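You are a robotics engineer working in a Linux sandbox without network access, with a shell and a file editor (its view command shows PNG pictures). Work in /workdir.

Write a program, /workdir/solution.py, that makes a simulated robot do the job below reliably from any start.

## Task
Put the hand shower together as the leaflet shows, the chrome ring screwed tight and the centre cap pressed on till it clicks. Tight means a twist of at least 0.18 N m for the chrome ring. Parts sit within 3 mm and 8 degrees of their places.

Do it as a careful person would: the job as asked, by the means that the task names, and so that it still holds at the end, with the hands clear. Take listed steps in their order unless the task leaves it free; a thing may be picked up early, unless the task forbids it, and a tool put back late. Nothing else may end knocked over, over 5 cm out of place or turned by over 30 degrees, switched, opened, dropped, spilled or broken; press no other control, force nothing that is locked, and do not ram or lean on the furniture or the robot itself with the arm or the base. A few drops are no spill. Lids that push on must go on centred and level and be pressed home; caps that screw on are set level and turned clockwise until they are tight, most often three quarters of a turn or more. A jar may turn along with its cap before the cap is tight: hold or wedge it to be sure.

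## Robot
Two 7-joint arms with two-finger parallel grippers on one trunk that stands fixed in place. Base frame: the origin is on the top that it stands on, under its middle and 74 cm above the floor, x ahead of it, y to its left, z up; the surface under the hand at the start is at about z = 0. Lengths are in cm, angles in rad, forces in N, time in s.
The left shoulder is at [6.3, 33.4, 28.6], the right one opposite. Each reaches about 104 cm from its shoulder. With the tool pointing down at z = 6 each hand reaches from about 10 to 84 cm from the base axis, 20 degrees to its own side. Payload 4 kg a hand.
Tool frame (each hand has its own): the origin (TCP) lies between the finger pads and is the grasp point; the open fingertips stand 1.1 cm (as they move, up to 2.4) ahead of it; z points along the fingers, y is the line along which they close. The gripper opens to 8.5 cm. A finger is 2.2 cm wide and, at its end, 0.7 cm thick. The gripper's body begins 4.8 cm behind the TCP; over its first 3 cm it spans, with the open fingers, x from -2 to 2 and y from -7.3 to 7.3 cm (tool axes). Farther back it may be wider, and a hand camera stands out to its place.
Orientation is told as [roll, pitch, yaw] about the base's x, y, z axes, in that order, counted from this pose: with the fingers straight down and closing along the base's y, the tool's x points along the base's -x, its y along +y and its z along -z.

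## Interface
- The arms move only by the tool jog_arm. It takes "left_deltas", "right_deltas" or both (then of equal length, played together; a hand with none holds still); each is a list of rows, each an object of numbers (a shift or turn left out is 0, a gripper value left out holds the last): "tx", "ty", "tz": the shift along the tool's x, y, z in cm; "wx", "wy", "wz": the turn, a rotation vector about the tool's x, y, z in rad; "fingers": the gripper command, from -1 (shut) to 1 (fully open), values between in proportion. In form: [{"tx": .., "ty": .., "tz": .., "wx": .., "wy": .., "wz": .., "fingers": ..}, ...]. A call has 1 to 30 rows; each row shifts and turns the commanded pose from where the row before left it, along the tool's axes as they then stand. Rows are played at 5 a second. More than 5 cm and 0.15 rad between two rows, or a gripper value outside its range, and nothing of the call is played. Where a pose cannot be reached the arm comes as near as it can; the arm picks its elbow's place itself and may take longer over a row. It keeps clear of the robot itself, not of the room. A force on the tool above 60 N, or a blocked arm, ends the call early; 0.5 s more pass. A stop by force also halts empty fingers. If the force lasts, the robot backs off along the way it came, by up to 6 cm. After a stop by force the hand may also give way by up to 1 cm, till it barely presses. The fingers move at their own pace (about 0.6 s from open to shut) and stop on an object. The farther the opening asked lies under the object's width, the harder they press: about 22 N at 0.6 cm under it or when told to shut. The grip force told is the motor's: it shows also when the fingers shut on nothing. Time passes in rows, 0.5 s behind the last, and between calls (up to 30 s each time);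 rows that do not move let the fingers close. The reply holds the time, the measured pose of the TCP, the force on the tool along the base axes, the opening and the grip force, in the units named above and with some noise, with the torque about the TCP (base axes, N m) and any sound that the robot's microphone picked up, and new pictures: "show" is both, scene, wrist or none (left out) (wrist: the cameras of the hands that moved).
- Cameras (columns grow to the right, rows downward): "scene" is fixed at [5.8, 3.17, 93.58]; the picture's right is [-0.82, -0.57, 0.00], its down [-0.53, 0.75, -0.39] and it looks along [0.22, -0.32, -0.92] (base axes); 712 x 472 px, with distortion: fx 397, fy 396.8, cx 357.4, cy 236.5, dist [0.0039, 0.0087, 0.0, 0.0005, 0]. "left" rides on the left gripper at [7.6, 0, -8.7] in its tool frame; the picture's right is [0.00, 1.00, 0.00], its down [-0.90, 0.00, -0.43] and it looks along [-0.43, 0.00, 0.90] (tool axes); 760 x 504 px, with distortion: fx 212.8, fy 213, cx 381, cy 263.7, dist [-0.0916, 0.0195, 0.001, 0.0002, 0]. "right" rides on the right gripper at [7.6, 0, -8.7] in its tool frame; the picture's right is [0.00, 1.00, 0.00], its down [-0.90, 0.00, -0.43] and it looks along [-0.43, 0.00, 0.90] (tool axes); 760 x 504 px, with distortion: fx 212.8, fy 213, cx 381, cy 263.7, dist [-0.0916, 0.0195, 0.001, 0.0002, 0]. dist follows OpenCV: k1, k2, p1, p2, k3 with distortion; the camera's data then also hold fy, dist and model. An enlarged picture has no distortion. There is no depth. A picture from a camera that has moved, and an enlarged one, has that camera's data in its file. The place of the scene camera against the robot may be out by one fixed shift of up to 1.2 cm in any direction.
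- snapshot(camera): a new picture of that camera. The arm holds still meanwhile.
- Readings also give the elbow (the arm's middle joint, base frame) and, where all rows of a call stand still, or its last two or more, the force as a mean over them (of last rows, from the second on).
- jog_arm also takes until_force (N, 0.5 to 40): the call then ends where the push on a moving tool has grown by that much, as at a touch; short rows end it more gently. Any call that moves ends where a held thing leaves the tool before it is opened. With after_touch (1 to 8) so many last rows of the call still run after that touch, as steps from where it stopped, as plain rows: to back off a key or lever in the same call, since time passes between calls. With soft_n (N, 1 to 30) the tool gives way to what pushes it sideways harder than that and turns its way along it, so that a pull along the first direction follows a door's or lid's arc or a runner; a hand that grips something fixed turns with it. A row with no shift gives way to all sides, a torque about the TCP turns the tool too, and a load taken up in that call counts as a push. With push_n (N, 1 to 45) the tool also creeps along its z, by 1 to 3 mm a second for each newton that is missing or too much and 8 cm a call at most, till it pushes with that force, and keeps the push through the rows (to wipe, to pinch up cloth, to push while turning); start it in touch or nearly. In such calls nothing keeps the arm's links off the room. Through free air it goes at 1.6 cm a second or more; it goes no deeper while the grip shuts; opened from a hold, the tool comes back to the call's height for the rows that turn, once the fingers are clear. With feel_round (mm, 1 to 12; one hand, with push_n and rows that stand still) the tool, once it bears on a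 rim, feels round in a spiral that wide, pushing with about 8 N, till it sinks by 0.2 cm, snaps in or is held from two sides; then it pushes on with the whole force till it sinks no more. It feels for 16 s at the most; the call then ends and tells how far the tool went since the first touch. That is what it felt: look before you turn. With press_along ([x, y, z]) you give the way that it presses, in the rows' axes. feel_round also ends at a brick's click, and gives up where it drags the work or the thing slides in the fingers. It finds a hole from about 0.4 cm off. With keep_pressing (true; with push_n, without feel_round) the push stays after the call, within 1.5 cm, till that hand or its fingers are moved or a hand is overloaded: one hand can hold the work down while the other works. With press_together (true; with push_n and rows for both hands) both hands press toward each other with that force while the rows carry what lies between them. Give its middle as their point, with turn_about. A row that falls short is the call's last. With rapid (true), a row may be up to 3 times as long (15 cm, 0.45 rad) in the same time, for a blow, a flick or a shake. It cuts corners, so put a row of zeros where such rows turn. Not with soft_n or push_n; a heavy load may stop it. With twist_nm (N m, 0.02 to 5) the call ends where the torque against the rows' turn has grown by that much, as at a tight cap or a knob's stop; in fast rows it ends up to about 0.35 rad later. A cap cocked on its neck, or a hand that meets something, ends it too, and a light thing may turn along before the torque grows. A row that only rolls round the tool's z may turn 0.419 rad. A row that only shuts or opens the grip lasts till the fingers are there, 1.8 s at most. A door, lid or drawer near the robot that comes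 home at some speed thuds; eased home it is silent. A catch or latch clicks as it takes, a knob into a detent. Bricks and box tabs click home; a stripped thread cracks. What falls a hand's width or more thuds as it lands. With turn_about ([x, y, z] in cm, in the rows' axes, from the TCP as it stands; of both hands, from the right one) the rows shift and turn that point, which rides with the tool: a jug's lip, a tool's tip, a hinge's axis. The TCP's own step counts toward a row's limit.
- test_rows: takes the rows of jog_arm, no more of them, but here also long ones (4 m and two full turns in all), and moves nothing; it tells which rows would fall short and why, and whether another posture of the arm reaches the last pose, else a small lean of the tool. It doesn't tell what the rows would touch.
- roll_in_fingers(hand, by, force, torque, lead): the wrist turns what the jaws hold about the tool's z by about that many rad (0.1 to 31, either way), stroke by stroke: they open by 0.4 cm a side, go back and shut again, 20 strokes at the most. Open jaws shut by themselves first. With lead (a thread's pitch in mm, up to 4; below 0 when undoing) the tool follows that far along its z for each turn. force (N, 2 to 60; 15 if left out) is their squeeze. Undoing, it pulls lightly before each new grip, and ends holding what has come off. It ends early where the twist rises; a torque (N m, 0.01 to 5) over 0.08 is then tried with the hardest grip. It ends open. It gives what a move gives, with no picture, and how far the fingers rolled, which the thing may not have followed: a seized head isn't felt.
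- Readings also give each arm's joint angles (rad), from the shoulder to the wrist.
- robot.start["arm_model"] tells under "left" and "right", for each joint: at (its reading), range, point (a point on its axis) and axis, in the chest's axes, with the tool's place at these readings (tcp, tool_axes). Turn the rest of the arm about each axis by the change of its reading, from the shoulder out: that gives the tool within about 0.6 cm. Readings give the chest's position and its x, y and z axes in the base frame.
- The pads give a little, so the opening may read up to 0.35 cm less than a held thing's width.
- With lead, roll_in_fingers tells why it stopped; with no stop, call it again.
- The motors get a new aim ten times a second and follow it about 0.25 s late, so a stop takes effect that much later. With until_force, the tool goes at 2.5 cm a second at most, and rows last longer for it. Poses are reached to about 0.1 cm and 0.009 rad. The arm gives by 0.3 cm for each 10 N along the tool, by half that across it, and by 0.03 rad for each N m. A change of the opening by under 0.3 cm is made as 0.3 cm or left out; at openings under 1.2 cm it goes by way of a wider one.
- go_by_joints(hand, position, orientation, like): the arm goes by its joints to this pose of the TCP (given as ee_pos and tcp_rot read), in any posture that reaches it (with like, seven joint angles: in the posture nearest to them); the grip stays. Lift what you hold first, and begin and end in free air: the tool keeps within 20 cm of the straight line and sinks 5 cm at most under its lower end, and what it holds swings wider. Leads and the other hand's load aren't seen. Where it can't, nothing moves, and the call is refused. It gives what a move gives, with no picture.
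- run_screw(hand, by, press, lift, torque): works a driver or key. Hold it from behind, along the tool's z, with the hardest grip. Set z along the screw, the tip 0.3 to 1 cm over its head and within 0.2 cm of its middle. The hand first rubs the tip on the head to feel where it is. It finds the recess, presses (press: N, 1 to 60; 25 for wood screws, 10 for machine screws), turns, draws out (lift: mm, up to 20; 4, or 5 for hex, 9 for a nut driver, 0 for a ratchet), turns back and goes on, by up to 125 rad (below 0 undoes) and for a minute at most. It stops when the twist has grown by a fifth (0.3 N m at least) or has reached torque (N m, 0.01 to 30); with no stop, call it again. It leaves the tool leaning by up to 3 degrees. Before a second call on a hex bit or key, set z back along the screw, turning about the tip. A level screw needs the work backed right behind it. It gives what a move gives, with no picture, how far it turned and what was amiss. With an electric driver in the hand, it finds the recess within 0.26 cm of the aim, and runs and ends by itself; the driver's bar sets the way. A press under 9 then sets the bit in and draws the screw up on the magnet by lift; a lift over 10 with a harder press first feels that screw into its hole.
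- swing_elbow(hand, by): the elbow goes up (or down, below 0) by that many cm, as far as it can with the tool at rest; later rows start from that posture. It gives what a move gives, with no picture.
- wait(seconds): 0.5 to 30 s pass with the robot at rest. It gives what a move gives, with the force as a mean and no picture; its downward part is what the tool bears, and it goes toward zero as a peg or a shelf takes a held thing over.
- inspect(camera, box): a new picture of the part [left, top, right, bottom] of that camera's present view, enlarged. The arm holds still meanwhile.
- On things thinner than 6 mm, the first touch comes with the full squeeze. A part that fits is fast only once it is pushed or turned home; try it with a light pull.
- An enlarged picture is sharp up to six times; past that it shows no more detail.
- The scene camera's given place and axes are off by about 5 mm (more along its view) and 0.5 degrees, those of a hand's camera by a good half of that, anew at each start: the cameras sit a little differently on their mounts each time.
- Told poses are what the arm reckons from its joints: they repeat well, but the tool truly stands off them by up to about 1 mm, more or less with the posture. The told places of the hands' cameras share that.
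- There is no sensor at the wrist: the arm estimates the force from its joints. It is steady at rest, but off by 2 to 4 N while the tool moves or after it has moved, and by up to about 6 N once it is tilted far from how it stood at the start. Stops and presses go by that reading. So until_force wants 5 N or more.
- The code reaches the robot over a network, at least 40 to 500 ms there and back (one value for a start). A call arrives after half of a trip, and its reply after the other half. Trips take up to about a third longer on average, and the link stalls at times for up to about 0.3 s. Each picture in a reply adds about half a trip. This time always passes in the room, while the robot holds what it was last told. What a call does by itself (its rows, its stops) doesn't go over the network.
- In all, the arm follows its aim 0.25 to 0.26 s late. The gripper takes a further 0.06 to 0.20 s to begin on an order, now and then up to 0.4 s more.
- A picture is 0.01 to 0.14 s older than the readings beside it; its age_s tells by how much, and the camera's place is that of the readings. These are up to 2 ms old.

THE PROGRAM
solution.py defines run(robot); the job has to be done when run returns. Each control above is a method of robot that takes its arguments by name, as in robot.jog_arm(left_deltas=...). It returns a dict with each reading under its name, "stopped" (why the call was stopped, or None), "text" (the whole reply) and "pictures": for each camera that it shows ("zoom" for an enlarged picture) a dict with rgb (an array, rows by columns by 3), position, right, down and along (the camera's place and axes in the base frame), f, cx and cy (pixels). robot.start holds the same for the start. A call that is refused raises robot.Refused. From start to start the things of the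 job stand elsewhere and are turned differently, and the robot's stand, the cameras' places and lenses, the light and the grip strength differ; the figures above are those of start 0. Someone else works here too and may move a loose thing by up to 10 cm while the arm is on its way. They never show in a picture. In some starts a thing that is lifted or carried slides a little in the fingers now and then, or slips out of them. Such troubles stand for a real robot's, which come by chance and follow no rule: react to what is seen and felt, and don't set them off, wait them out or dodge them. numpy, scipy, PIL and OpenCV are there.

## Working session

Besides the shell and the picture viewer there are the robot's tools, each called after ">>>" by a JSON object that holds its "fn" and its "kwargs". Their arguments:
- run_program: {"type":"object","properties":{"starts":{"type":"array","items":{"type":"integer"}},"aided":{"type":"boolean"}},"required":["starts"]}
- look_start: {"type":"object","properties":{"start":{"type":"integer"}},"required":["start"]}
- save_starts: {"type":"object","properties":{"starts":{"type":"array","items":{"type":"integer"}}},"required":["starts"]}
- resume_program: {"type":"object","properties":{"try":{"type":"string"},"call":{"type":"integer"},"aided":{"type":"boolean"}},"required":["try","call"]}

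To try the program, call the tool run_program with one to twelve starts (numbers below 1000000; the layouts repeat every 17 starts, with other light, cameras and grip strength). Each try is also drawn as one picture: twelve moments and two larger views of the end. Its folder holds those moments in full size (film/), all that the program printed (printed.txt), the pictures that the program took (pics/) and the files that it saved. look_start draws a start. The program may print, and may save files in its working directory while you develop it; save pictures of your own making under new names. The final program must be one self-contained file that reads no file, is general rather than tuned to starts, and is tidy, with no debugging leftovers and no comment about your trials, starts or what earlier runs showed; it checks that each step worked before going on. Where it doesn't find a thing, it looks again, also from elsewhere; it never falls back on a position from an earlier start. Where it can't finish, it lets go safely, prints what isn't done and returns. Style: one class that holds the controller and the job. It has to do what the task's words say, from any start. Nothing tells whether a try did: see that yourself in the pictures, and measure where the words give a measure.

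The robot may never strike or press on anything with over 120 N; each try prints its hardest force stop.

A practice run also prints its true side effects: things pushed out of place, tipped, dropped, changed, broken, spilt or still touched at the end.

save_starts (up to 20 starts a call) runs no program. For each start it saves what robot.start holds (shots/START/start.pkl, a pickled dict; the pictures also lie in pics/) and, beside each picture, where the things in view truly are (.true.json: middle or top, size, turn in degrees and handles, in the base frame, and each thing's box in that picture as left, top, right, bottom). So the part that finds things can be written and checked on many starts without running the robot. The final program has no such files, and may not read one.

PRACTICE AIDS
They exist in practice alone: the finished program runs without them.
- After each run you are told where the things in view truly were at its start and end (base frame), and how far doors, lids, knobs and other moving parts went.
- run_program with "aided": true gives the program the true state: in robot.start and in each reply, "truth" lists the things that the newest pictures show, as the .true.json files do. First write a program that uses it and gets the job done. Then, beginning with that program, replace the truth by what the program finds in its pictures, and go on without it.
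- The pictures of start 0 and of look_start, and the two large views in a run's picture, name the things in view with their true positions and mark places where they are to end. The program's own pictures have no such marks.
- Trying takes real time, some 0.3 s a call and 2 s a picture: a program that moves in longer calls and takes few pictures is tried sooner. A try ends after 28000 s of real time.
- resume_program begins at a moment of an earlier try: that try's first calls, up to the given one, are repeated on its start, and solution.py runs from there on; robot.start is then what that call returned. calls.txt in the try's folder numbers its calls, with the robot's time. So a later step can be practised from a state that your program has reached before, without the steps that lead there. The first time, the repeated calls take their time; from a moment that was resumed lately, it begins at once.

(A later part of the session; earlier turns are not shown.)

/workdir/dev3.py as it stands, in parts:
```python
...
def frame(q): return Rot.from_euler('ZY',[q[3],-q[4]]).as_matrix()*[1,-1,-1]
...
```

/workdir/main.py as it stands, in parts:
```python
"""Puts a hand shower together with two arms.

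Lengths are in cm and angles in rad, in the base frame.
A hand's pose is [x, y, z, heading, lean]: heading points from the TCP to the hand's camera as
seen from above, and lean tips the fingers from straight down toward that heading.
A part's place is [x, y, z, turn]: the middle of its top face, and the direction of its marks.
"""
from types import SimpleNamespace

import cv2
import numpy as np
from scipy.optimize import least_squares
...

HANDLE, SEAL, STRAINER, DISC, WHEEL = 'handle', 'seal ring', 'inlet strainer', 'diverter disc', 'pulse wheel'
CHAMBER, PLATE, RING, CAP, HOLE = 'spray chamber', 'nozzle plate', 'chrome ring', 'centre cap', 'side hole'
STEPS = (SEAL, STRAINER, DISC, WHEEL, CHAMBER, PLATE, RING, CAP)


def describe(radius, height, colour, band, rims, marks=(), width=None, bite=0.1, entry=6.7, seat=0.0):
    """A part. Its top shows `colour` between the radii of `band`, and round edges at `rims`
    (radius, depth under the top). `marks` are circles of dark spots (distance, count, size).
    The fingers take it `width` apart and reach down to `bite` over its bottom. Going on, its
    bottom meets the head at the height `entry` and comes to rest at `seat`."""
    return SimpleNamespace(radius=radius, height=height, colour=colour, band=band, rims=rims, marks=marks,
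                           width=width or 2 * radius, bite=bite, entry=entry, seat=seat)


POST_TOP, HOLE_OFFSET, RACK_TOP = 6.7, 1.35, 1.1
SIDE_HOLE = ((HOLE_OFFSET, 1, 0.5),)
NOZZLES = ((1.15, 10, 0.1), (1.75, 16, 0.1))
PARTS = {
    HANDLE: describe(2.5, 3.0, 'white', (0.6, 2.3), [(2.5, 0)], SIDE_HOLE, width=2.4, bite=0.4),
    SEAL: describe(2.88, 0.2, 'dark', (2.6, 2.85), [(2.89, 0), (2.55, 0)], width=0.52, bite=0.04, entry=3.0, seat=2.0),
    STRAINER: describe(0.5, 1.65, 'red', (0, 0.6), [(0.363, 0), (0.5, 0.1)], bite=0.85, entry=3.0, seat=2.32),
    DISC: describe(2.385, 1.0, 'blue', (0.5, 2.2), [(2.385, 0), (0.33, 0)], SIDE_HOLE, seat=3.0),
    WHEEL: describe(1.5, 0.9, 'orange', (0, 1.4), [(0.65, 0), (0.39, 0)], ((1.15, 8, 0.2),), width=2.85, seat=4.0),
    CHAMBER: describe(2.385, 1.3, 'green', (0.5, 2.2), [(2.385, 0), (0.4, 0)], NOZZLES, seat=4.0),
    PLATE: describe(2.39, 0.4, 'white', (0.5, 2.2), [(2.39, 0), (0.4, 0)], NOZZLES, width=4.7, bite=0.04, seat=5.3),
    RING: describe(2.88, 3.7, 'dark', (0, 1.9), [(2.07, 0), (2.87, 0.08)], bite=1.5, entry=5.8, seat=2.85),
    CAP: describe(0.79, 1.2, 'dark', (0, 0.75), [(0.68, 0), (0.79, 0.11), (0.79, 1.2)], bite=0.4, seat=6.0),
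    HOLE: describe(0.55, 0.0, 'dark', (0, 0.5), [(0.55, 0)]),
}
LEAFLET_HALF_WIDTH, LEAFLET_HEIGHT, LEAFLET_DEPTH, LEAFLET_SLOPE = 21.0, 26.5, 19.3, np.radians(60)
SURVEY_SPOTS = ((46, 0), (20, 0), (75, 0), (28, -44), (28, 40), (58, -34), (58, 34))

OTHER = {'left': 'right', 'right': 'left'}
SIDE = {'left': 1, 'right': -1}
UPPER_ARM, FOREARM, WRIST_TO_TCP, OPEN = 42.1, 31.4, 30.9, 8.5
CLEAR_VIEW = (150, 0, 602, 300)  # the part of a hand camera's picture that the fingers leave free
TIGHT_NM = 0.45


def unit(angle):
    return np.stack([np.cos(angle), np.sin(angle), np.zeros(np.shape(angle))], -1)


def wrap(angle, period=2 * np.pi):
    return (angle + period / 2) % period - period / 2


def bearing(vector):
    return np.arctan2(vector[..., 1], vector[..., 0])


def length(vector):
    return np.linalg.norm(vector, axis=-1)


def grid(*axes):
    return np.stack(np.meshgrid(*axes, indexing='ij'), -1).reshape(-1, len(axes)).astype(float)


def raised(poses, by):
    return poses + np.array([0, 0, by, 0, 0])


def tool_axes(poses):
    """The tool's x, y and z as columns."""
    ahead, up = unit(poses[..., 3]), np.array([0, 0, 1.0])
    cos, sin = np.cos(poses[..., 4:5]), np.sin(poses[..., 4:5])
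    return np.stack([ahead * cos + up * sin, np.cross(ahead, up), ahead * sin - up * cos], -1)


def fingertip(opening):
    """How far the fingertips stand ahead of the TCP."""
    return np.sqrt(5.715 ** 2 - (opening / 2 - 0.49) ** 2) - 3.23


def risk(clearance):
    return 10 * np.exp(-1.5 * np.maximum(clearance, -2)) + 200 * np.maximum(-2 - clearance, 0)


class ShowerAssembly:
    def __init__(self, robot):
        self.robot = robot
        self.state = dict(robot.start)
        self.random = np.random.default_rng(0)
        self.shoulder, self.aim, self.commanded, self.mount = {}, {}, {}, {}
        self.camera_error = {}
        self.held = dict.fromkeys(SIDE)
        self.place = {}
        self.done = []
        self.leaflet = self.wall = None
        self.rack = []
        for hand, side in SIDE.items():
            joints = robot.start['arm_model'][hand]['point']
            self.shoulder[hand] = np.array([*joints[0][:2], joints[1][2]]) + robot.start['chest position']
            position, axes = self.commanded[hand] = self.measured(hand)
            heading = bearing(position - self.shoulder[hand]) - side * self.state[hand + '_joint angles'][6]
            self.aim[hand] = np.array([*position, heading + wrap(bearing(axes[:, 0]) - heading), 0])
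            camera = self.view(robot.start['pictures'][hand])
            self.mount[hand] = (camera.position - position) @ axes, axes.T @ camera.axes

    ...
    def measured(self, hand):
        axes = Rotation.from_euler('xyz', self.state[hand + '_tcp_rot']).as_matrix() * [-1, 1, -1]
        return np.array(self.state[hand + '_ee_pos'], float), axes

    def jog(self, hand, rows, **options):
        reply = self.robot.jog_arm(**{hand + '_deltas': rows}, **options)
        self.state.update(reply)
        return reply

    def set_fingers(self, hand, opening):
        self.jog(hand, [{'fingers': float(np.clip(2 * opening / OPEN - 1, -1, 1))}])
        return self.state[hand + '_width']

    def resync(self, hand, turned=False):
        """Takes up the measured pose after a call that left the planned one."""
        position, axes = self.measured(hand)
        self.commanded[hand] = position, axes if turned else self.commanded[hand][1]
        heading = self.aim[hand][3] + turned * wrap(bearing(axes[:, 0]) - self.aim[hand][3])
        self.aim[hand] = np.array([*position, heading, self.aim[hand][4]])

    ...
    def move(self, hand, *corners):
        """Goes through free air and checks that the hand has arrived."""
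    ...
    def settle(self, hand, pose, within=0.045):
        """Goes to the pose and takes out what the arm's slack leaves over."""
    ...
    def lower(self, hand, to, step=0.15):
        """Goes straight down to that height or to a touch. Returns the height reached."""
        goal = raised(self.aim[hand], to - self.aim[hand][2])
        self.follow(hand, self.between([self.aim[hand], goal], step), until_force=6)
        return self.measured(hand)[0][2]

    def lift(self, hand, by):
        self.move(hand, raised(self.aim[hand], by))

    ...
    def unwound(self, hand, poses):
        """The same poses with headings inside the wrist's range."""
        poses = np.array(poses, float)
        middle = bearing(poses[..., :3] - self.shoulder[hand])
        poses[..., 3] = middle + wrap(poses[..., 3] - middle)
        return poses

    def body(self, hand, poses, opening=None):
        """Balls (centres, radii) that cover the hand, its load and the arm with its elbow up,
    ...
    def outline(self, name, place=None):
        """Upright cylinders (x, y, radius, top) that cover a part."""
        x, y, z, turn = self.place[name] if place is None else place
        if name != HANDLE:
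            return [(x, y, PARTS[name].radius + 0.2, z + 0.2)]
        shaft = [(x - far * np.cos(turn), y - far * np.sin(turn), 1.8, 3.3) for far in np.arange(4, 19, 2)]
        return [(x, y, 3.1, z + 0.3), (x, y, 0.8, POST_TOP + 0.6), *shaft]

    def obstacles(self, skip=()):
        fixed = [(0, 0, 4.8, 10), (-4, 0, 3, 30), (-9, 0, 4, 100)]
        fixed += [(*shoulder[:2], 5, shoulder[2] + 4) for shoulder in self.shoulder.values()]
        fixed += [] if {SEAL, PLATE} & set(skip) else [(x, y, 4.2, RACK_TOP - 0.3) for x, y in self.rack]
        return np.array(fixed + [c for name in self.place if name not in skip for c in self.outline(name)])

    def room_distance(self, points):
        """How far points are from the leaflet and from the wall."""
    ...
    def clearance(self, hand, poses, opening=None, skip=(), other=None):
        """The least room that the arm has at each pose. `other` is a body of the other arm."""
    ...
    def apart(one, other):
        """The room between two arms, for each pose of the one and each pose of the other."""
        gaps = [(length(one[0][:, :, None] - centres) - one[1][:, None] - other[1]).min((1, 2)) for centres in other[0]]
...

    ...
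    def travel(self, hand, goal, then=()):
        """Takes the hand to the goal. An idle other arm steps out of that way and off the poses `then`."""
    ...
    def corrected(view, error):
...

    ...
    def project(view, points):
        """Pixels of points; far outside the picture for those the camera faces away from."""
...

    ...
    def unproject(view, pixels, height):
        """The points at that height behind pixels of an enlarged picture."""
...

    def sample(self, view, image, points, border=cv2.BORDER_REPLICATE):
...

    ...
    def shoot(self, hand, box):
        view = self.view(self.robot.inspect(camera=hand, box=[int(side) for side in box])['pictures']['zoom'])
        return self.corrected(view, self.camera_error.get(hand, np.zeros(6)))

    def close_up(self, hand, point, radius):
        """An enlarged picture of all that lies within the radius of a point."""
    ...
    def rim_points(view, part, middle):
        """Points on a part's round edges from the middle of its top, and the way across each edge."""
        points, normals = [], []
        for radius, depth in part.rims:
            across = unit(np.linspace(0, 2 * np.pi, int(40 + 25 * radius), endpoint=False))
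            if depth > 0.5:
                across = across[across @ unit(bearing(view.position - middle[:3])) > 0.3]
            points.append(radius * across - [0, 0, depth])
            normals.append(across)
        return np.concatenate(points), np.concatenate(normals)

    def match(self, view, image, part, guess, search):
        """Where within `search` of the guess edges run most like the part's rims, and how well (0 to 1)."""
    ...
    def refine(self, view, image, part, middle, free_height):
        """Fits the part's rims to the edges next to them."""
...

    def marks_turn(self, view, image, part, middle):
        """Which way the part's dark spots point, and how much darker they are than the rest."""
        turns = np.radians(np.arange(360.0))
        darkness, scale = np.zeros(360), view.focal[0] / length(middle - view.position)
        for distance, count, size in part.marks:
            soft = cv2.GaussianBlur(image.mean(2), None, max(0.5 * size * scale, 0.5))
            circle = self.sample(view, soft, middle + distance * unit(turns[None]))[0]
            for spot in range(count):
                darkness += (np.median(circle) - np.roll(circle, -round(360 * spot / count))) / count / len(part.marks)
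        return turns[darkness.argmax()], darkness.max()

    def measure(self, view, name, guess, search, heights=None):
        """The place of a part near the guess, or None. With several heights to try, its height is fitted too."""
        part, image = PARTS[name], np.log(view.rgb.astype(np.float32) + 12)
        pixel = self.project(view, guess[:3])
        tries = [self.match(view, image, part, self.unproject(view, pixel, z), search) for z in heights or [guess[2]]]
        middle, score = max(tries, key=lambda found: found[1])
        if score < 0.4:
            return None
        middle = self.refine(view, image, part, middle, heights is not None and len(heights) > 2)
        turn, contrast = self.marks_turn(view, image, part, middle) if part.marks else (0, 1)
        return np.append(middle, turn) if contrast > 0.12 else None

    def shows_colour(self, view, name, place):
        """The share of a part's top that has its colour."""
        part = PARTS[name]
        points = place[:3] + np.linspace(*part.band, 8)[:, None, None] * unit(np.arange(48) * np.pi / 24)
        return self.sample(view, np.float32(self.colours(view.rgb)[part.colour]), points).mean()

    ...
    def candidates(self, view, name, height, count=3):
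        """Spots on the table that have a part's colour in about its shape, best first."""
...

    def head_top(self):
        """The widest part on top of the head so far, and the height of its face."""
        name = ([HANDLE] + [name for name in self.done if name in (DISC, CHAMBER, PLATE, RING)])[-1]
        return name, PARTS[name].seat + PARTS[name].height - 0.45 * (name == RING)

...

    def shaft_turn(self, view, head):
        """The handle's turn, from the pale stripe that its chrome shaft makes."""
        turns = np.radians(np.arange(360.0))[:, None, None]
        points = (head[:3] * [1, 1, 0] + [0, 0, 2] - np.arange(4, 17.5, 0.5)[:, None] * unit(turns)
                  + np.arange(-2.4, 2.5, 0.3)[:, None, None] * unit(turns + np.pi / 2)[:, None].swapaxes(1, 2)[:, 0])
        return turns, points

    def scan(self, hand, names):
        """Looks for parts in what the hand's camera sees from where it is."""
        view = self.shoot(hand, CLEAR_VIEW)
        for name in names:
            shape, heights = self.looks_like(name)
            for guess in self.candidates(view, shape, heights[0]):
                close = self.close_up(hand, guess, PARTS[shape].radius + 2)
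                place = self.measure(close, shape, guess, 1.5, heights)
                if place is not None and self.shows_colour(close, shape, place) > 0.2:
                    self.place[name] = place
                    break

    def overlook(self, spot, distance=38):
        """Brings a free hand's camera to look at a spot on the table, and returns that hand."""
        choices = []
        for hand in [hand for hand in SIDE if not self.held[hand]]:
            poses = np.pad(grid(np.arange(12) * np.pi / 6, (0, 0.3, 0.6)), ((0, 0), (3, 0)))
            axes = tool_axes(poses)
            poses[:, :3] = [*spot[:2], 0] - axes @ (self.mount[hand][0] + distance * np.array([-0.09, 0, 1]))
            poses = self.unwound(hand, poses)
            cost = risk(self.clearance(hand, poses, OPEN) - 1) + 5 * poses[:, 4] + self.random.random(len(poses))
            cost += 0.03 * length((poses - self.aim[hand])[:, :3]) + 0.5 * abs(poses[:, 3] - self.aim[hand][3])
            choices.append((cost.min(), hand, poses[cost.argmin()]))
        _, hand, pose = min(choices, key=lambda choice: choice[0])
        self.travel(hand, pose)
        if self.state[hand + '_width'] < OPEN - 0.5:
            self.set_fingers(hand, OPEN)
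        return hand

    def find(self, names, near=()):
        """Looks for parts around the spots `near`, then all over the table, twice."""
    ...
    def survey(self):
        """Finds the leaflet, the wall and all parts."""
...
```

View /workdir/v/a.png

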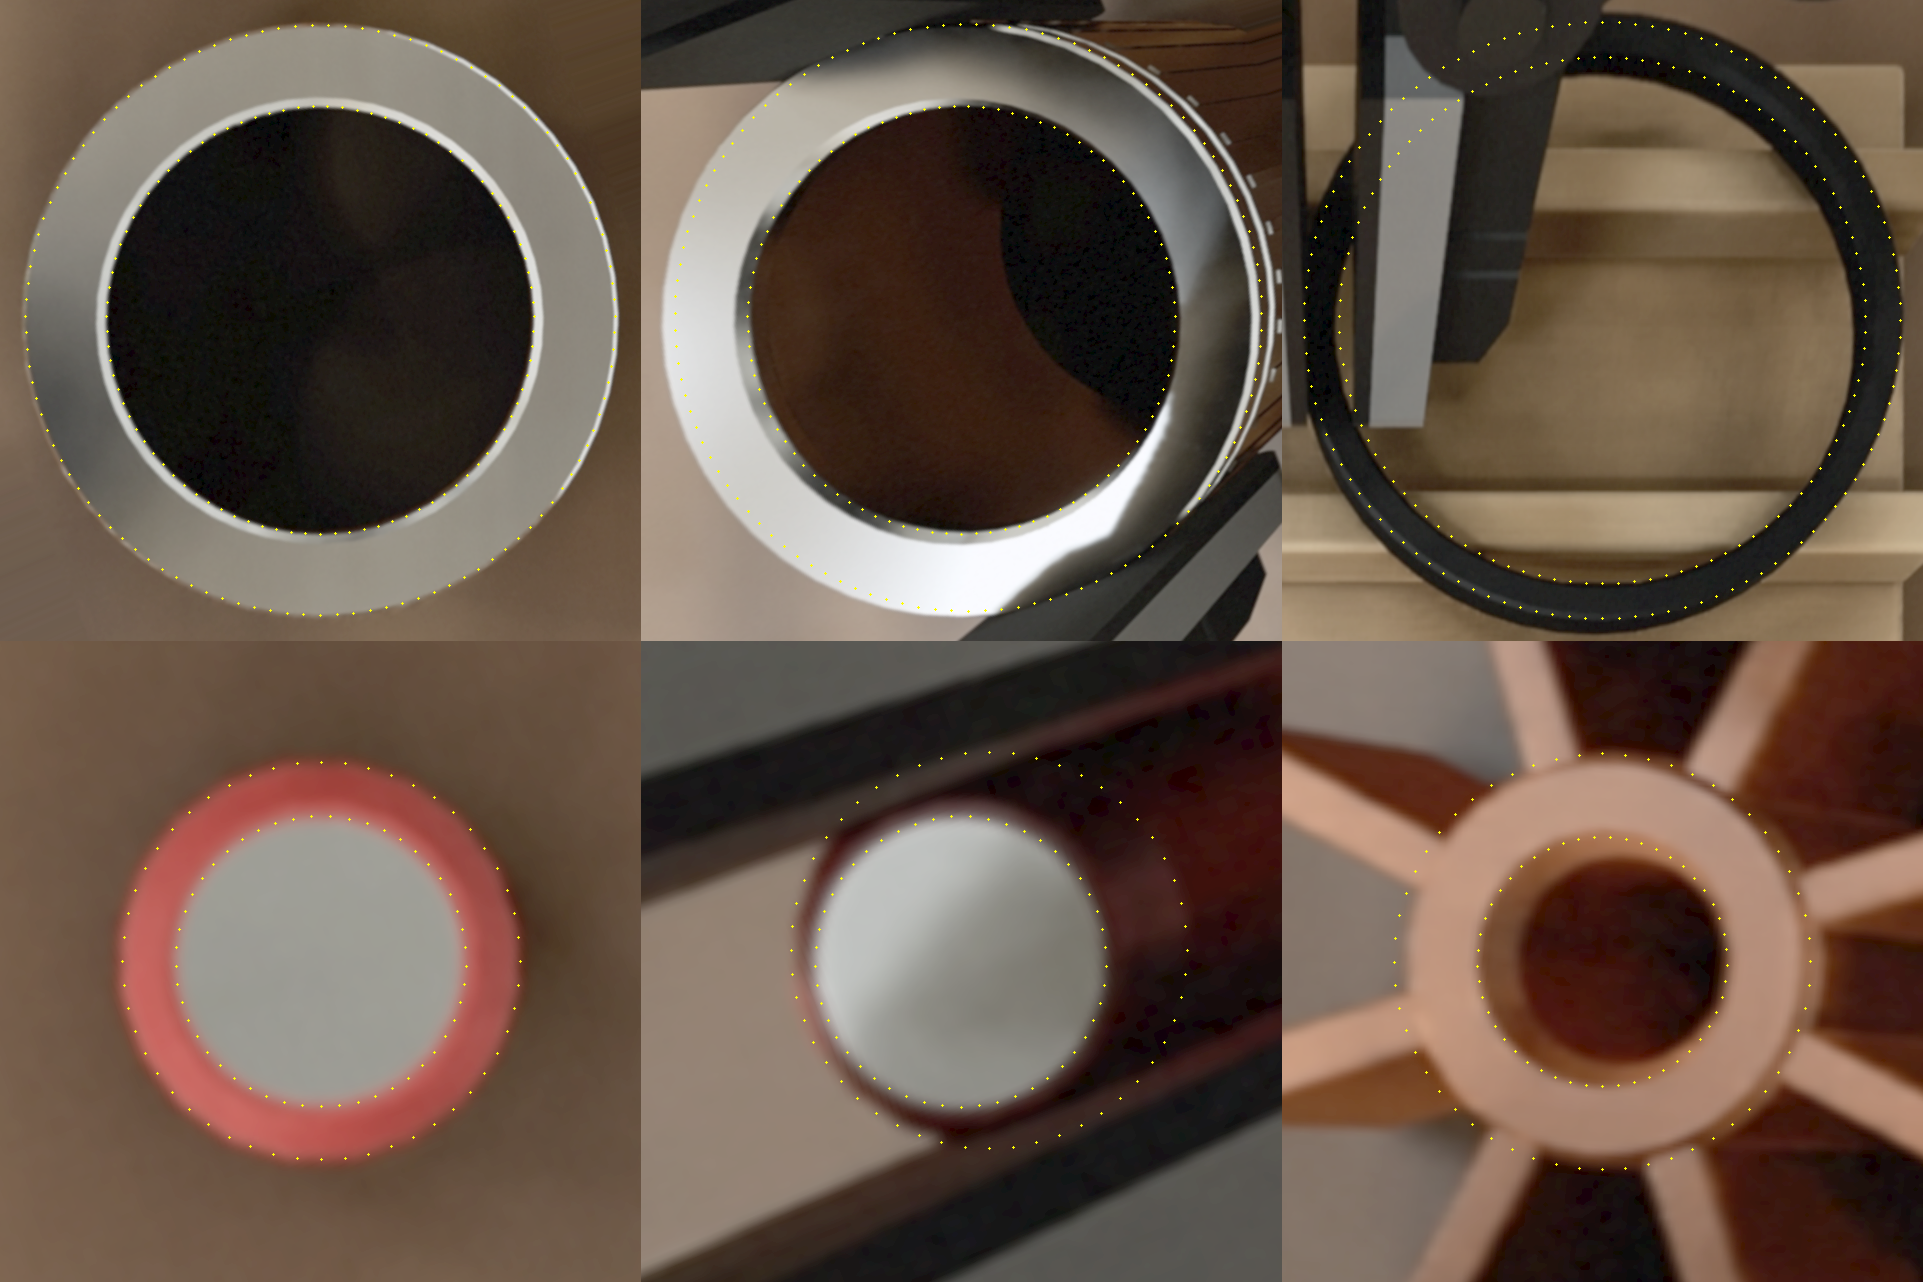

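```bash
cd /workdir && cp main.py main_old1.py && python - <<'E'
s=open('main.py').read()
def rep(a,b,cnt=1):
    global s
    assert s.count(a)>=1,a
    s=s.replace(a,b) if cnt==0 else s.replace(a,b,cnt)
def span(a,b,new):
    global s
    i=s.index(a); j=s.index(b,i) if b else len(s)
    s=s[:i]+new+s[j:]

span('"""Puts a hand','from types','''"""Puts a hand shower together with two arms.

Lengths are in cm and angles in rad, in the base frame.
A hand's pose is [x, y, z, heading, lean]: heading points from the TCP to the hand's camera as
seen from above, and lean tips the fingers from straight down toward that heading.
A part's place is [x, y, z, turn]: the middle of its top face, and the direction of its marks.
The handle's place is that of its neck, with the turn pointing to the side hole, away from the shaft.
A grip is [x, y, z, heading, lean]: the part's place in the tool's frame, the heading counted from
the part's turn, and the lean at which the part hangs level.
"""
''')
span("HANDLE, SEAL, STRAINER, DISC, WHEEL =","LEAFLET_HALF_WIDTH,",'''HANDLE, SEAL, STRAINER, DISC, WHEEL = 'handle', 'seal ring', 'inlet strainer', 'diverter disc', 'pulse wheel'
CHAMBER, PLATE, RING, CAP = 'spray chamber', 'nozzle plate', 'chrome ring', 'centre cap'
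HOLE, FACE = 'side hole', 'face inside the ring'
STEPS = (SEAL, STRAINER, DISC, WHEEL, CHAMBER, PLATE, RING, CAP)


def describe(radius, height, colour, band, rims, marks=(), width=None, bite=0.1, entry=6.7, seat=0.0, bulge=0.0):
    """A part. Its top shows `colour` between the radii of `band`, and round edges at `rims`
    (radius, depth under the top), which spread by `bulge` when seen at a slant. `marks` are
    circles of spots (distance, count, size); the part looks the same after a turn by `period`.
    The fingers take it `width` apart and reach down to `bite` over its bottom. Going on, its
    bottom meets the head at the height `entry` and comes to rest at `seat`."""
    period = 2 * np.pi / np.gcd.reduce([count for _, count, _ in marks] or [24])
    return SimpleNamespace(radius=radius, height=height, colour=colour, band=band, rims=rims, bulge=bulge, marks=marks,
                           period=period, width=width or 2 * radius, bite=bite, entry=entry, seat=seat)


POST_TOP, HOLE_OFFSET, RACK_TOP, SEAL_TOP, THREAD_SINK = 6.7, 1.35, 1.1, 2.4, 0.45
NOZZLES = ((1.15, 10, 0.1), (1.75, 16, 0.1))
RING_RIMS = [(2.15, 0), (2.06, 0.09), (2.86, 0)]
PARTS = {
    HANDLE: describe(2.5, 3.0, 'white', (0.6, 2.3), [(2.5, 0)], width=2.4, bite=0.4),
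    SEAL: describe(2.88, 0.2, 'dark', (2.6, 2.85), [(2.89, 0), (2.54, 0)], width=0.52, bite=0.0, entry=3.0, seat=3.1,
                   bulge=0.12),
    STRAINER: describe(0.5, 1.65, 'red', (0, 0.6), [(0.363, 0), (0.5, 0.1)], bite=0.85, entry=3.0, seat=2.32),
    DISC: describe(2.385, 1.0, 'blue', (0.5, 2.2), [(2.385, 0), (0.33, 0)], ((HOLE_OFFSET, 1, 0.7),), seat=3.0),
    WHEEL: describe(1.5, 0.9, 'orange', (0, 1.4), [(0.62, 0), (0.385, 0)], ((1.2, 8, 0.08),), width=2.85, seat=4.0),
    CHAMBER: describe(2.385, 1.3, 'green', (0.5, 2.2), [(2.385, 0), (0.4, 0)], NOZZLES, seat=4.0),
    PLATE: describe(2.39, 0.45, 'white', (0.5, 2.2), [(2.39, 0), (0.4, 0)], NOZZLES, width=4.7, bite=0.03, seat=5.3),
    RING: describe(2.88, 3.7, 'dark', (0, 1.9), RING_RIMS, bite=1.5, entry=5.8, seat=2.85),
    CAP: describe(0.79, 1.2, 'dark', (0, 0.75), [(0.68, 0), (0.79, 0.11), (0.79, 1.2)], bite=0.4, seat=6.0),
    HOLE: describe(0.55, 0.0, 'dark', (0, 0.5), [(0.55, 0)]),
    FACE: describe(2.88, 3.7, 'white', (0.9, 1.8), RING_RIMS),
}
''')
rep('''TIGHT_NM = 0.45
''','''HOVER, FINGER_PLAY, TIGHT_NM = 7.0, 1.6, 0.45
''')
rep('''def fingertip(opening):''','''def holding(places, grips):
    """The poses of a hand that has a part at these places in these grips."""
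    poses = grips + places[..., 3:] * np.array([0, 0, 0, 1, 0])
    poses[..., :3] = places[..., :3] - (tool_axes(poses) @ grips[..., :3, None])[..., 0]
    return poses


def fingertip(opening):''')
rep('''        self.place = {}
        self.done = []
''','''        self.place = {}
        self.top = HANDLE, PARTS[HANDLE].height
        self.done = []
''')
rep('''        return [(x, y, 3.1, z + 0.3), (x''','''        return [(x, y, 3.1, self.top[1] + 0.3), (x''')
rep('''        points, normals = [], []
        for radius, depth in part.rims:
            across = unit(np.linspace(0, 2 * np.pi, int(40 + 25 * radius), endpoint=False))
            if depth > 0.5:
                across = across[across @ unit(bearing(view.position - middle[:3])) > 0.3]
            points.append(radius * across - [0, 0, depth])
            normals.append(across)
''','''        points, normals, sight = [], [], view.position - middle[:3]
        for radius, depth in part.rims:
            across = unit(np.linspace(0, 2 * np.pi, int(40 + 25 * radius), endpoint=False))
            if depth > 0.5:
                across = across[across @ unit(bearing(sight)) > 0.3]
            spread = part.bulge * abs(across @ sight - radius) / sight[2] * (1 if radius >= part.radius else -1)
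            points.append((radius + spread[:, None]) * across - [0, 0, depth])
            normals.append(across)
''')
span("    def marks_turn","    def shows_colour",'''    def marks_turn(self, view, image, part, middle):
        """Which way the part's spots point, and how much they stand out."""
        turns = np.radians(np.arange(360.0))
        contrast, scale = np.zeros(360), view.focal[0] / length(middle - view.position)
        for distance, count, size in part.marks:
            soft = cv2.GaussianBlur(image, None, max(0.5 * size * scale, 0.5))
            circle = self.sample(view, soft, middle + distance * unit(turns[None]))[0]
            odd = (circle - np.median(circle, 0)) @ ([1, 0, 0] if part.colour == 'orange' else [-1 / 3] * 3)
            for spot in range(count):
                contrast += np.roll(odd, -round(360 * spot / count)) / count / len(part.marks)
        return turns[contrast.argmax()], contrast.max()

    def measure(self, view, name, guess, search, heights=None):
        """The place of a part near the guess, at the best of the heights, or None."""
        part, image = PARTS[name], np.log(view.rgb.astype(np.float32) + 12)
        pixel = self.project(view, guess[:3])
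        tries = [self.match(view, image, part, self.unproject(view, pixel, z), search) for z in heights or [guess[2]]]
        middle, score = max(tries, key=lambda found: found[1])
        if score < 0.4:
            return None
        middle = self.refine(view, image, part, middle, False)
        turn, contrast = self.marks_turn(view, image, part, middle) if part.marks else (guess[3], 1)
        if name == DISC:
            hole = self.measure(view, HOLE, np.append(middle + HOLE_OFFSET * unit(turn), 0), 0.5)
            turn = turn if hole is None else bearing(hole[:3] - middle)
        return np.append(middle, guess[3] + wrap(turn - guess[3], part.period)) if contrast > 0.08 else None

''')
span("    def head_top","    def overlook",'''    def shaft_turn(self, view, head):
        """The handle's turn, from the two long edges of its shaft, or None."""
        image = cv2.GaussianBlur(np.log(view.rgb.astype(np.float32) + 12), None, 1.0)
        turns = np.radians(np.arange(0, 360, 0.5))
        far, aside = np.arange(5, 17.5, 0.5), np.array([-1.6, -0.9, 0.9, 1.6])
        axis = np.array([*head[:2], 1.25]) - far[:, None] * unit(turns)[:, None]
        points = axis[:, :, None] + aside[:, None] * unit(turns + np.pi / 2)[:, None, None]
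        tones = self.sample(view, image, points.reshape(len(turns), -1, 3)).reshape(*points.shape)
        redness = tones[..., 0] - tones[..., 2]
        score = np.minimum(redness[..., 0] - redness[..., 1], redness[..., 3] - redness[..., 2]).mean(1)
        return turns[score.argmax()] if score.max() > 0.03 else None

    def scan(self, hand, names):
        """Looks for parts in what the hand's camera sees from where it is."""
        view = self.shoot(hand, CLEAR_VIEW)
        for name in names:
            shape, height = self.top if name == HANDLE else (name, PARTS[name].height)
            heights = [height + RACK_TOP] * (name in (SEAL, PLATE)) + [height]
            for guess in self.candidates(view, shape, heights[0]):
                close = self.close_up(hand, guess, PARTS[shape].radius + 2)
                place = self.measure(close, shape, np.append(guess, 0), 1.5, heights)
                if place is None or self.shows_colour(close, shape, place) < 0.15:
                    continue
                if name == HANDLE:
                    turn = self.shaft_turn(self.close_up(hand, place, 17), place)
                    if turn is None:
                        continue
                    place[2:] = PARTS[HANDLE].height, turn
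                self.place[name] = place
                break

''')
s+='''
    def calibrate(self, hand):
        """Finds how the hand's camera truly sits, from pictures of one large part from several sides."""
        def stations(name):
            back, height, turn = np.array([(*stand, turn) for turn in np.arange(-2.4, 2.5, 0.6)
                                           for stand in ((0, 4), (7.6, 9), (3, 18))]).T
            heading = bearing(self.place[name][:3] - self.shoulder[hand]) + turn
            poses = np.column_stack([self.place[name][:3] - back[:, None] * unit(heading), heading, 0 * heading])
            poses[:, 2] = np.maximum(poses[:, 2] + height, 5.5)
            free = (self.clearance(hand, poses, OPEN) > 1).reshape(-1, 3).all(1)
            poses = poses.reshape(-1, 3, 5)[free]
            return poses[np.linspace(0, len(poses) - 1, 3).astype(int)] if len(poses) else poses

        targets = {name: stations(name) for name in (DISC, CHAMBER, PLATE)}
        name = max(targets, key=lambda name: np.ptp(targets[name][..., 3]) if len(targets[name]) else -1)
        poses = [pose for index, group in enumerate(targets[name]) for pose in group[::1 if index % 2 else -1]]
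        self.camera_error[hand], sightings = np.zeros(6), []
        for pose in poses:
            self.travel(hand, pose)
            view = self.close_up(hand, self.place[name], 3.8)
            place = self.measure(view, name, self.place[name], 1.4)
            if place is not None:
                sightings.append((view, self.project(view, place[:3])))
        self.lift(hand, 3)

        def misfit(values):
            points = [self.unproject(self.corrected(view, values), pixel, self.place[name][2]) for view, pixel in sightings]
            return np.append((np.array(points)[:, :2] - values[6:]) / 0.03, values[:6] / ([0.3] * 3 + [0.005] * 3))

        if len(sightings) < max(len(poses) - 1, 3):
            self.find([name], [self.place[name]])
            raise RuntimeError(f'the {name} left the view of the {hand} camera')
        fit = least_squares(misfit, np.append(np.zeros(6), self.place[name][:2]))
        self.place[name][:2] = fit.x[6:]
        if abs(fit.fun).max() > 5:
            raise RuntimeError(f'the pictures of the {hand} camera do not agree')
        self.camera_error[hand] = fit.x[:6]
        return fit

    # ------------------------------------------------------- choosing how to hold

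    @staticmethod
    def grips(name, along=(7.5, 9.5, 11.5)):
        """All ways to take a part; the handle is taken that far along its shaft."""
        part = PARTS[name]
        headings = {HANDLE: np.arange(2) * np.pi, WHEEL: (np.arange(8) + 0.5) * np.pi / 4}
        offsets = {HANDLE: along, SEAL: (-2.6, 2.6)}
        heading, lean, offset = grid(headings.get(name, np.arange(24) * np.pi / 12), np.arange(-3, 6) * 0.15,
                                     offsets.get(name, [0])).T
        cos, sin = np.cos(lean), np.sin(lean)
        ahead = offset * np.cos(heading) * (name == HANDLE) - sin
        up = part.height - part.bite - 1.1 * abs(sin)
        return np.column_stack([ahead * cos + up * sin, offset * (name == SEAL),
                                ahead * sin - up * cos + fingertip(part.width), heading, lean])

    @staticmethod
    def seats(name, handle):
        """The places on the head where a part may end."""
        part = PARTS[name]
        x, y, _ = handle[:3] + (name == STRAINER) * HOLE_OFFSET * unit(handle[3])
        return grid([x], [y], [part.seat + part.height], handle[3] + np.arange(0, 2 * np.pi - 0.01, part.period))

    def looking_down(self, hand, poses, head):
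        """The poses raised and shifted so that the camera is right over the head."""
        poses = raised(poses, HOVER)
        poses[..., :2] = (head[:3] - tool_axes(poses) @ self.mount[hand][0])[..., :2]
        return poses

    def effort(self, hand, name, places, grips, head=None):
        """How awkward each of the places is in each of the grips; with `head`, the places are seats on it."""
        poses = self.unwound(hand, holding(places[:, None], grips).reshape(-1, 5))
        needed = [poses, raised(poses, HOVER)] + ([] if head is None else [self.looking_down(hand, poses, head)])
        skip = (name,) if head is None else (name, HANDLE)
        cost = risk(np.min([self.clearance(hand, each, PARTS[name].width + FINGER_PLAY, skip) for each in needed], 0))
        cost += 0.2 * abs(poses[:, 3] - bearing(poses[:, :3] - self.shoulder[hand]))
        if head is not None:
            cost += 200 * (abs(poses[:, 4]) > 0.16) + 200 * (name == STRAINER) * abs(np.sin(poses[:, 3] - head[3]))
        return cost.reshape(len(places), len(grips))

    def plan(self, name, goals, head=None):
        """The cost, hand and grip of the best way to bring a part to one of the goals."""
        choices = []
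        for hand in SIDE:
            grips = self.grips(name)
            cost = self.effort(hand, name, self.place[name][None], grips)[0]
            cost += (20 if name in (SEAL, PLATE) else 10) * abs(grips[:, 4]) + 0.5 * abs(grips[:, 0]) * (name == HANDLE)
            best = np.argsort(cost + 200 * (head is not None) * (abs(grips[:, 4]) > 0.16))[:24]
            cost = cost[best] + self.effort(hand, name, goals, grips[best], head).min(0)
            choices.append((cost.min(), hand, grips[best[cost.argmin()]]))
        return min(choices, key=lambda choice: choice[0])

    def screw_plan(self, handle):
        """The cost, the turning hand, its first and last pose in a stroke, and the other hand's grip on the shaft."""
        choices, grips = [], self.grips(HANDLE, (11, 13.5, 16))
        upright = next(grip for grip in self.grips(RING) if not grip[3:].any())
        for hand, holder in OTHER.items():
            turns = bearing(handle[:3] - self.shoulder[hand]) + np.linspace(2.7, -2.7, 19)
            sweep = holding(grid(handle[:1], handle[1:2], [PARTS[RING].seat + PARTS[RING].height], turns), upright)
            holds = self.body(holder, self.unwound(holder, holding(handle, grips)), 3)
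            room = np.min([np.minimum(self.apart(self.body(hand, poses, 7.4), holds),
                                      self.clearance(hand, poses, 7.4, (HANDLE, RING))[:, None])
                           for poses in (sweep, raised(sweep, HOVER))], 0)
            hold_cost = self.effort(holder, HANDLE, handle[None], grips)[0] + 2 * abs(grips[:, 4])
            for count in (4, 7, 10):
                cost = risk(np.array([room[first:first + count + 1].min(0) for first in range(19 - count)]) - 0.5)
                cost += hold_cost + 10 / count
                first, grip = np.unravel_index(cost.argmin(), cost.shape)
                choices.append((cost.min(), hand, sweep[[first, first + count]], grips[grip]))
        return min(choices, key=lambda choice: choice[0])

    def work_cost(self, handle):
        """How awkward the job is with the handle at this place."""
        seats, grips = self.seats(STRAINER, handle), self.grips(STRAINER)
        upright = grips[~grips[:, 3:].any(1)]
        return self.screw_plan(handle)[0] + min(self.effort(hand, STRAINER, seats, upright, handle).min() for hand in SIDE)

    def free_places(self, name, count):
        """Places on the table that are clear of everything and in easy reach of both arms, best first."""
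        turns = np.arange(12) * np.pi / 6
        places = grid(np.arange(20, 58, 4), np.arange(-24, 25, 4), [PARTS[name].height], turns[:12 if name == HANDLE else 1])
        outlines, others = np.array([self.outline(name, place) for place in places]), self.obstacles((name,))
        free = (length(outlines[:, :, None, :2] - others[:, :2]) - others[:, 2] - outlines[..., 2:3]).min((1, 2))
        free = np.minimum(free, self.room_distance(outlines[..., :3] * [1, 1, 0] + [0, 0, 8]).min(1) - 5)
        reach = np.array([length(places[:, :2] - shoulder[:2]) for shoulder in self.shoulder.values()])
        best = places[np.argsort(risk(free / 2 - 1) + (((reach - 47) / 15) ** 4).sum(0))[:count]]
        return best if name == HANDLE else np.array([place + [0, 0, 0, turn] for place in best for turn in turns])

    # ---------------------------------------------------------------- handling

    def take(self, hand, name, grip):
        """Goes to a part, looks at it once more and shuts the fingers on it."""
        part, place = PARTS[name], self.place[name]
        pose = self.unwound(hand, holding(place, grip))
        self.travel(hand, raised(pose, HOVER), [pose])
        self.set_fingers(hand, part.width + FINGER_PLAY * (1 + (name == HANDLE)))
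        if name != HANDLE:
            seen = self.measure(self.close_up(hand, place, part.radius + 1.4), name, place, 1.2)
            if seen is None or abs(seen[3] - place[3]) > 0.25:
                self.find([name], [place])
                raise RuntimeError(f'the {name} is no longer where it was seen')
            place = self.place[name] = seen
            pose = self.unwound(hand, holding(place, grip))
        self.move(hand, raised(pose, HOVER), raised(pose, part.height - part.bite + 0.6))
        if self.lower(hand, pose[2] + 0.1, 0.3) > pose[2] + 0.4:
            raise RuntimeError(f'the fingers met something on the way down to the {name}')
        self.settle(hand, pose, 0.06)
        width = self.set_fingers(hand, part.width - 0.6)
        if abs(width - part.width) > 0.3:
            raise RuntimeError(f'the fingers missed the {name}')
        position, axes = self.measured(hand)
        offset = (place[:3] - position) @ axes
        self.held[hand] = SimpleNamespace(name=name, width=width, balls=[],
                                          grip=np.array([offset[0], grip[1], offset[2], *grip[3:]]))

    def pick_up(self, hand, name, grip):
        self.take(hand, name, grip)
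        load, pose = self.held[hand], self.aim[hand]
        for x, y, radius, top in self.outline(name):
            middle = np.array([x, y, top - PARTS[name].height / 2])
            load.balls.append((*(middle - pose[:3]) @ tool_axes(pose), min(radius, 2.9)))
        del self.place[name]
        self.lift(hand, HOVER)
        self.check_load(hand)

    def check_load(self, hand):
        if self.state[hand + '_width'] < self.held[hand].width - 0.3:
            raise RuntimeError(f'the {self.held[hand].name} slipped out of the fingers')

    def release(self, hand):
        load, self.held[hand] = self.held[hand], None
        self.set_fingers(hand, max(load.width + 0.7 + 2 * (load.name == HANDLE), 1.25))
        self.lift(hand, HOVER)

    def set_down(self, hand, goals):
        """Sets the load down at the handiest of the goals."""
        load = self.held[hand]
        goal = goals[self.effort(hand, load.name, goals, load.grip[None]).argmin()]
        pose = self.unwound(hand, holding(goal, load.grip))
        self.travel(hand, raised(pose, HOVER), [pose])
        self.check_load(hand)
        self.move(hand, raised(pose, 2))
        self.lower(hand, pose[2] - 0.3)
        self.place[load.name] = goal.copy()
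        self.release(hand)

    def locate_head(self, hand):
        """Measures the head from right above. Returns that picture, or None if the handle had to be sought."""
        (shape, height), known = self.top, self.place[HANDLE]
        head = np.array([*known[:2], height, known[3]])
        view = self.close_up(hand, head, 3.8)
        head = hole = self.measure(view, shape, head, 1.0)
        if head is not None and shape == HANDLE:
            shape, height = (STRAINER, 4.0) if STRAINER in self.done else (HOLE, height)
            hole = self.measure(view, shape, np.array([*self.seats(STRAINER, head)[0, :2], height, 0]), 0.45)
            if hole is not None:
                known[3] += wrap(bearing(hole - head) - known[3])
        if hole is None:
            self.find([HANDLE], [known])
            return None
        known[:2] = head[:2]
        return view

    def approach_head(self, name, grip, hands):
        """Measures the head with the handiest hand. Returns that hand, its seat for the part, and the picture."""
        for _ in range(3):
            head = self.place[HANDLE]
            seats = self.seats(name, head)
            cost = np.array([self.effort(hand, name, seats, grip[None], head)[:, 0] for hand in hands])
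            cost += [0.3 * abs(self.unwound(hand, holding(seats, grip))[:, 3] - self.aim[hand][3])
                     + 0.03 * length(head[:3] - self.aim[hand][:3]) for hand in hands]
            if cost.min() > 60:
                raise RuntimeError('the head is out of reach')
            which, index = np.unravel_index(cost.argmin(), cost.shape)
            hand = hands[which]
            pose = self.unwound(hand, holding(seats[index], grip))
            self.travel(hand, self.looking_down(hand, pose, head), [raised(pose, HOVER), pose])
            view = self.locate_head(hand)
            if view:
                return hand, self.seats(name, self.place[HANDLE])[index], view
        raise RuntimeError('the head cannot be made out')

    def measure_load(self, hand):
        """Looks how the part sits in the fingers now."""
        load, (position, axes) = self.held[hand], self.measured(hand)
        self.check_load(hand)
        expected = np.append(position + axes @ load.grip[:3], bearing(axes[:, 0]) - load.grip[3])
        view = self.close_up(hand, expected, PARTS[load.name].radius + 0.8)
        seen = self.measure(view, load.name, expected, 0.7)
        if seen is None:
            raise RuntimeError(f'the {load.name} has shifted in the fingers')
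        axes = view.tool[1]
        load.grip[:4] = *(seen[:3] - view.tool[0]) @ axes, load.grip[3] + (load.name == DISC) * (expected[3] - seen[3])

    def put_on(self, hand):
        """Brings the load onto its seat and lets go of it there."""
        load = self.held[hand]
        name, part = load.name, PARTS[load.name]
        _, seat, _ = self.approach_head(name, load.grip, [hand])
        pose = self.unwound(hand, holding(seat, load.grip))
        self.move(hand, raised(pose, HOVER), raised(pose, POST_TOP + 0.6 - part.seat))
        self.measure_load(hand)
        pose = self.unwound(hand, holding(seat, load.grip))
        self.settle(hand, raised(pose, part.entry + 0.4 - part.seat))
        high = self.lower(hand, pose[2] - 0.3 * (name != SEAL)) - pose[2]
        if high > 0.2 and name != SEAL:
            self.jog(hand, [{}] * 3, push_n=8, feel_round=2, press_along=list(-tool_axes(pose)[2]))
            self.resync(hand)
            high = self.aim[hand][2] - pose[2]
        if high > 0.25:
            raise RuntimeError(f'the {name} stops {high:.1f} cm above its seat')
        self.release(hand)

    def check_seated(self, name):
        """Looks from above whether the part lies at its seat. Returns a hand and its pose with the fingertips there."""
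        grip = np.array([0, 0, fingertip(0), 0, 0])
        hand, seat, view = self.approach_head(SEAL if name != CAP else CAP, grip, list(SIDE))
        goal = self.seats(name, self.place[HANDLE])[0]
        seen = self.measure(view, name, goal, 0.6)
        if seen is None or length((seen - goal)[:2]) > 0.25:
            raise RuntimeError(f'the {name} is not on its seat')
        return hand, self.unwound(hand, holding(seat, grip))

    def press_seal(self, hand, pose):
        """Feels with a fingertip on each side of the neck that the seal ring lies down on the shoulder."""
        pose[2] = SEAL_TOP + fingertip(5.35)
        self.set_fingers(hand, 5.35)
        self.move(hand, raised(pose, HOVER), raised(pose, 1.4))
        self.settle(hand, raised(pose, 1.4))
        high = self.lower(hand, pose[2] - 0.1) - pose[2]
        self.lift(hand, HOVER)
        if high > 0.25:
            raise RuntimeError(f'the {SEAL} has not gone down over the neck')

    def press_cap(self, hand, pose):
        """Presses on the cap with shut fingers, harder and harder, till it clicks."""
        self.set_fingers(hand, 0)
        self.move(hand, raised(pose, HOVER), raised(pose, 0.8))
        self.settle(hand, raised(pose, 0.8), 0.08)
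        self.lower(hand, pose[2] - 0.4)
        clicked = any(self.jog(hand, [{}] * 8, push_n=force).get('heard') for force in (15, 25, 35, 45, 45))
        self.resync(hand)
        self.lift(hand, HOVER)
        if not clicked:
            raise RuntimeError(f'the {CAP} did not click')

    def screw_ring(self):
        """One hand holds the shaft; the other turns the ring clockwise, stroke by stroke, till it is tight."""
        self.find([HANDLE], [self.place[HANDLE]])
        _, hand, (first, last), hold = self.screw_plan(self.place[HANDLE])
        self.take(OTHER[hand], HANDLE, hold)
        self.travel(hand, raised(first, HOVER))
        self.set_fingers(hand, 7.4)
        ring = np.array([*first[:2], self.top[1], 0])
        ring = self.measure(self.close_up(hand, ring, 4.2), FACE, ring, 1.4)
        if ring is None:
            raise RuntimeError(f'the {RING} cannot be made out')
        first[:2] = last[:2] = self.place[HANDLE][:2] = ring[:2]
        self.move(hand, raised(first, HOVER), raised(first, 2.5))
        self.lower(hand, first[2], 0.3)
        turned, sunk, stops = 0, 0, 0
        while stops < 2 and turned < 25:
            self.settle(hand, raised(first, -sunk), 0.06)
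            self.set_fingers(hand, PARTS[RING].width - 0.8)
            start = self.measured(hand)[0][2]
            count = int((first[3] - last[3]) / 0.15)
            rows = [{'wz': 0.05}] * 8 if stops else [{'wz': 0.15}] * count
            before = self.aim[hand][3]
            stopped = self.jog(hand, rows, push_n=6, twist_nm=TIGHT_NM)['stopped']
            self.aim[hand] = self.aim[hand] - [0, 0, 0, (first[3] - last[3]) / 2 * (not stops), 0]
            self.resync(hand, turned=True)
            turned, sunk = turned + before - self.aim[hand][3], sunk + start - self.aim[hand][2]
            stops = stops + 1 if 'torque' in (stopped or '') else 0
            print('stroke', turned, sunk, stopped)
            self.set_fingers(hand, 6.9)
        self.lift(hand, HOVER)
        self.release(OTHER[hand])
        if stops < 2:
            raise RuntimeError(f'the {RING} does not get tight')
        self.top = FACE, PARTS[RING].seat + PARTS[RING].height - THREAD_SINK

    # ----------------------------------------------------------------- the job

    def arrange_handle(self):
        """Moves the handle to a better place if the job cannot be done well where it lies."""
        cost = self.work_cost(self.place[HANDLE])
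        if cost < 8:
            return
        self.find([HANDLE], [self.place[HANDLE]])
        goals = self.free_places(HANDLE, 60)
        costs = np.array([self.work_cost(goal) for goal in goals])
        if costs.min() + 3 < cost:
            goals = goals[costs < costs.min() + 2]
            self.pick_up(*self.plan(HANDLE, goals)[1:2], HANDLE, self.plan(HANDLE, goals)[2])
            self.set_down(self.plan_hand(), goals)

    def plan_hand(self):
        return next(hand for hand in SIDE if self.held[hand])

    def fit(self, name):
        """Picks a part up and puts it on, by way of a handier spot on the table where that is needed."""
        if name not in self.place:
            self.find([name])
        cost, hand, grip = self.plan(name, self.seats(name, self.place[HANDLE]), self.place[HANDLE])
        if cost > 10:
            spots = self.free_places(name, 5)
            detour, helper, first_grip = self.plan(name, spots)
            if detour + 6 < cost:
                self.pick_up(helper, name, first_grip)
                self.set_down(helper, spots)
                cost, hand, grip = self.plan(name, self.seats(name, self.place[HANDLE]), self.place[HANDLE])
        if cost > 100:
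            raise RuntimeError(f'there is no room to take the {name}')
        self.pick_up(hand, name, grip)
        self.put_on(hand)
        if name in (DISC, CHAMBER, PLATE, RING):
            self.top = FACE if name == RING else name, PARTS[name].seat + PARTS[name].height
        self.done.append(name)
        hand, pose = self.check_seated(name)
        if name == SEAL:
            self.press_seal(hand, pose)
        if name == CAP:
            self.press_cap(hand, pose)
        if name == RING:
            self.screw_ring()

    def run(self):
        self.survey()
        for hand in SIDE:
            self.calibrate(hand)
        self.arrange_handle()
        for name in STEPS:
            self.fit(name)
        for hand in SIDE:
            self.lift(hand, 8)


def run(robot):
    ShowerAssembly(robot).run()
'''
rep('''        view = self.view(self.robot.inspect(camera=hand, box=[int(side) for side in box])['pictures']['zoom'])
''','''        view = self.view(self.robot.inspect(camera=hand, box=[int(side) for side in box])['pictures']['zoom'])
        axes = view.camera_axes = None
        view.tool = self.measured(hand)
''')
open('main.py','w').write(s)
E
python - <<'E'
import pickle,numpy as np
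L=pickle.load(open('/workdir/runs/012_start5/log.pkl','rb'))
for e in L[:12]:
    p,R=e['pose']; q=e['pic']
    A=np.column_stack([q['right'],q['down'],q['along']])
    print(e['tag'],((q['position']-p)@R).round(3),(R.T@A)[:,2].round(4),[k for k in q if k not in('rgb',)])
E
```

```text
seal ring [ 7.64 -0.06 -8.58] [-4.313e-01  4.000e-04  9.022e-01] ['position', 'right', 'down', 'along', 'f', 'cx', 'cy', 'age_s']
seal ring gripped [ 7.613 -0.01  -8.585] [-4.304e-01  2.000e-04  9.027e-01] ['position', 'right', 'down', 'along', 'f', 'cx', 'cy', 'age_s']
seal ring lifted [ 7.613 -0.023 -8.545] [-4.303e-01 -8.000e-04  9.028e-01] ['position', 'right', 'down', 'along', 'f', 'cx', 'cy', 'age_s']
head [ 7.596e+00 -1.000e-03 -8.520e+00] [-4.298e-01  4.000e-04  9.029e-01] ['position', 'right', 'down', 'along', 'f', 'cx', 'cy', 'age_s']
seal ring above [ 7.63  -0.029 -8.57 ] [-4.295e-01 -3.000e-04  9.031e-01] ['position', 'right', 'down', 'along', 'f', 'cx', 'cy', 'age_s']
seal ring down [ 7.66  -0.009 -8.58 ] [-0.4296 -0.001   0.9031] ['position', 'right', 'down', 'along', 'f', 'cx', 'cy', 'age_s']
seal ring left [ 7.697  0.05  -8.584] [-0.4306 -0.0016  0.9025] ['position', 'right', 'down', 'along', 'f', 'cx', 'cy', 'age_s']
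inlet strainer [ 7.675  0.009 -8.565] [-0.4292 -0.0011  0.9031] ['position', 'right', 'down', 'along', 'f', 'cx', 'cy', 'age_s']
inlet strainer gripped [ 7.679  0.03  -8.58 ] [-4.288e-01 -6.000e-04  9.034e-01] ['position', 'right', 'down', 'along', 'f', 'cx', 'cy', 'age_s']
inlet strainer lifted [ 7.673e+00  8.000e-03 -8.540e+00] [-0.4288  0.      0.9034] ['position', 'right', 'down', 'along', 'f', 'cx', 'cy', 'age_s']
head [ 7.61  -0.05  -8.575] [-4.299e-01  4.000e-04  9.029e-01] ['position', 'right', 'down', 'along', 'f', 'cx', 'cy', 'age_s']
inlet strainer above [ 7.591 -0.021 -8.595] [-0.43   -0.0016  0.9029] ['position', 'right', 'down', 'along', 'f', 'cx', 'cy', 'age_s']
```

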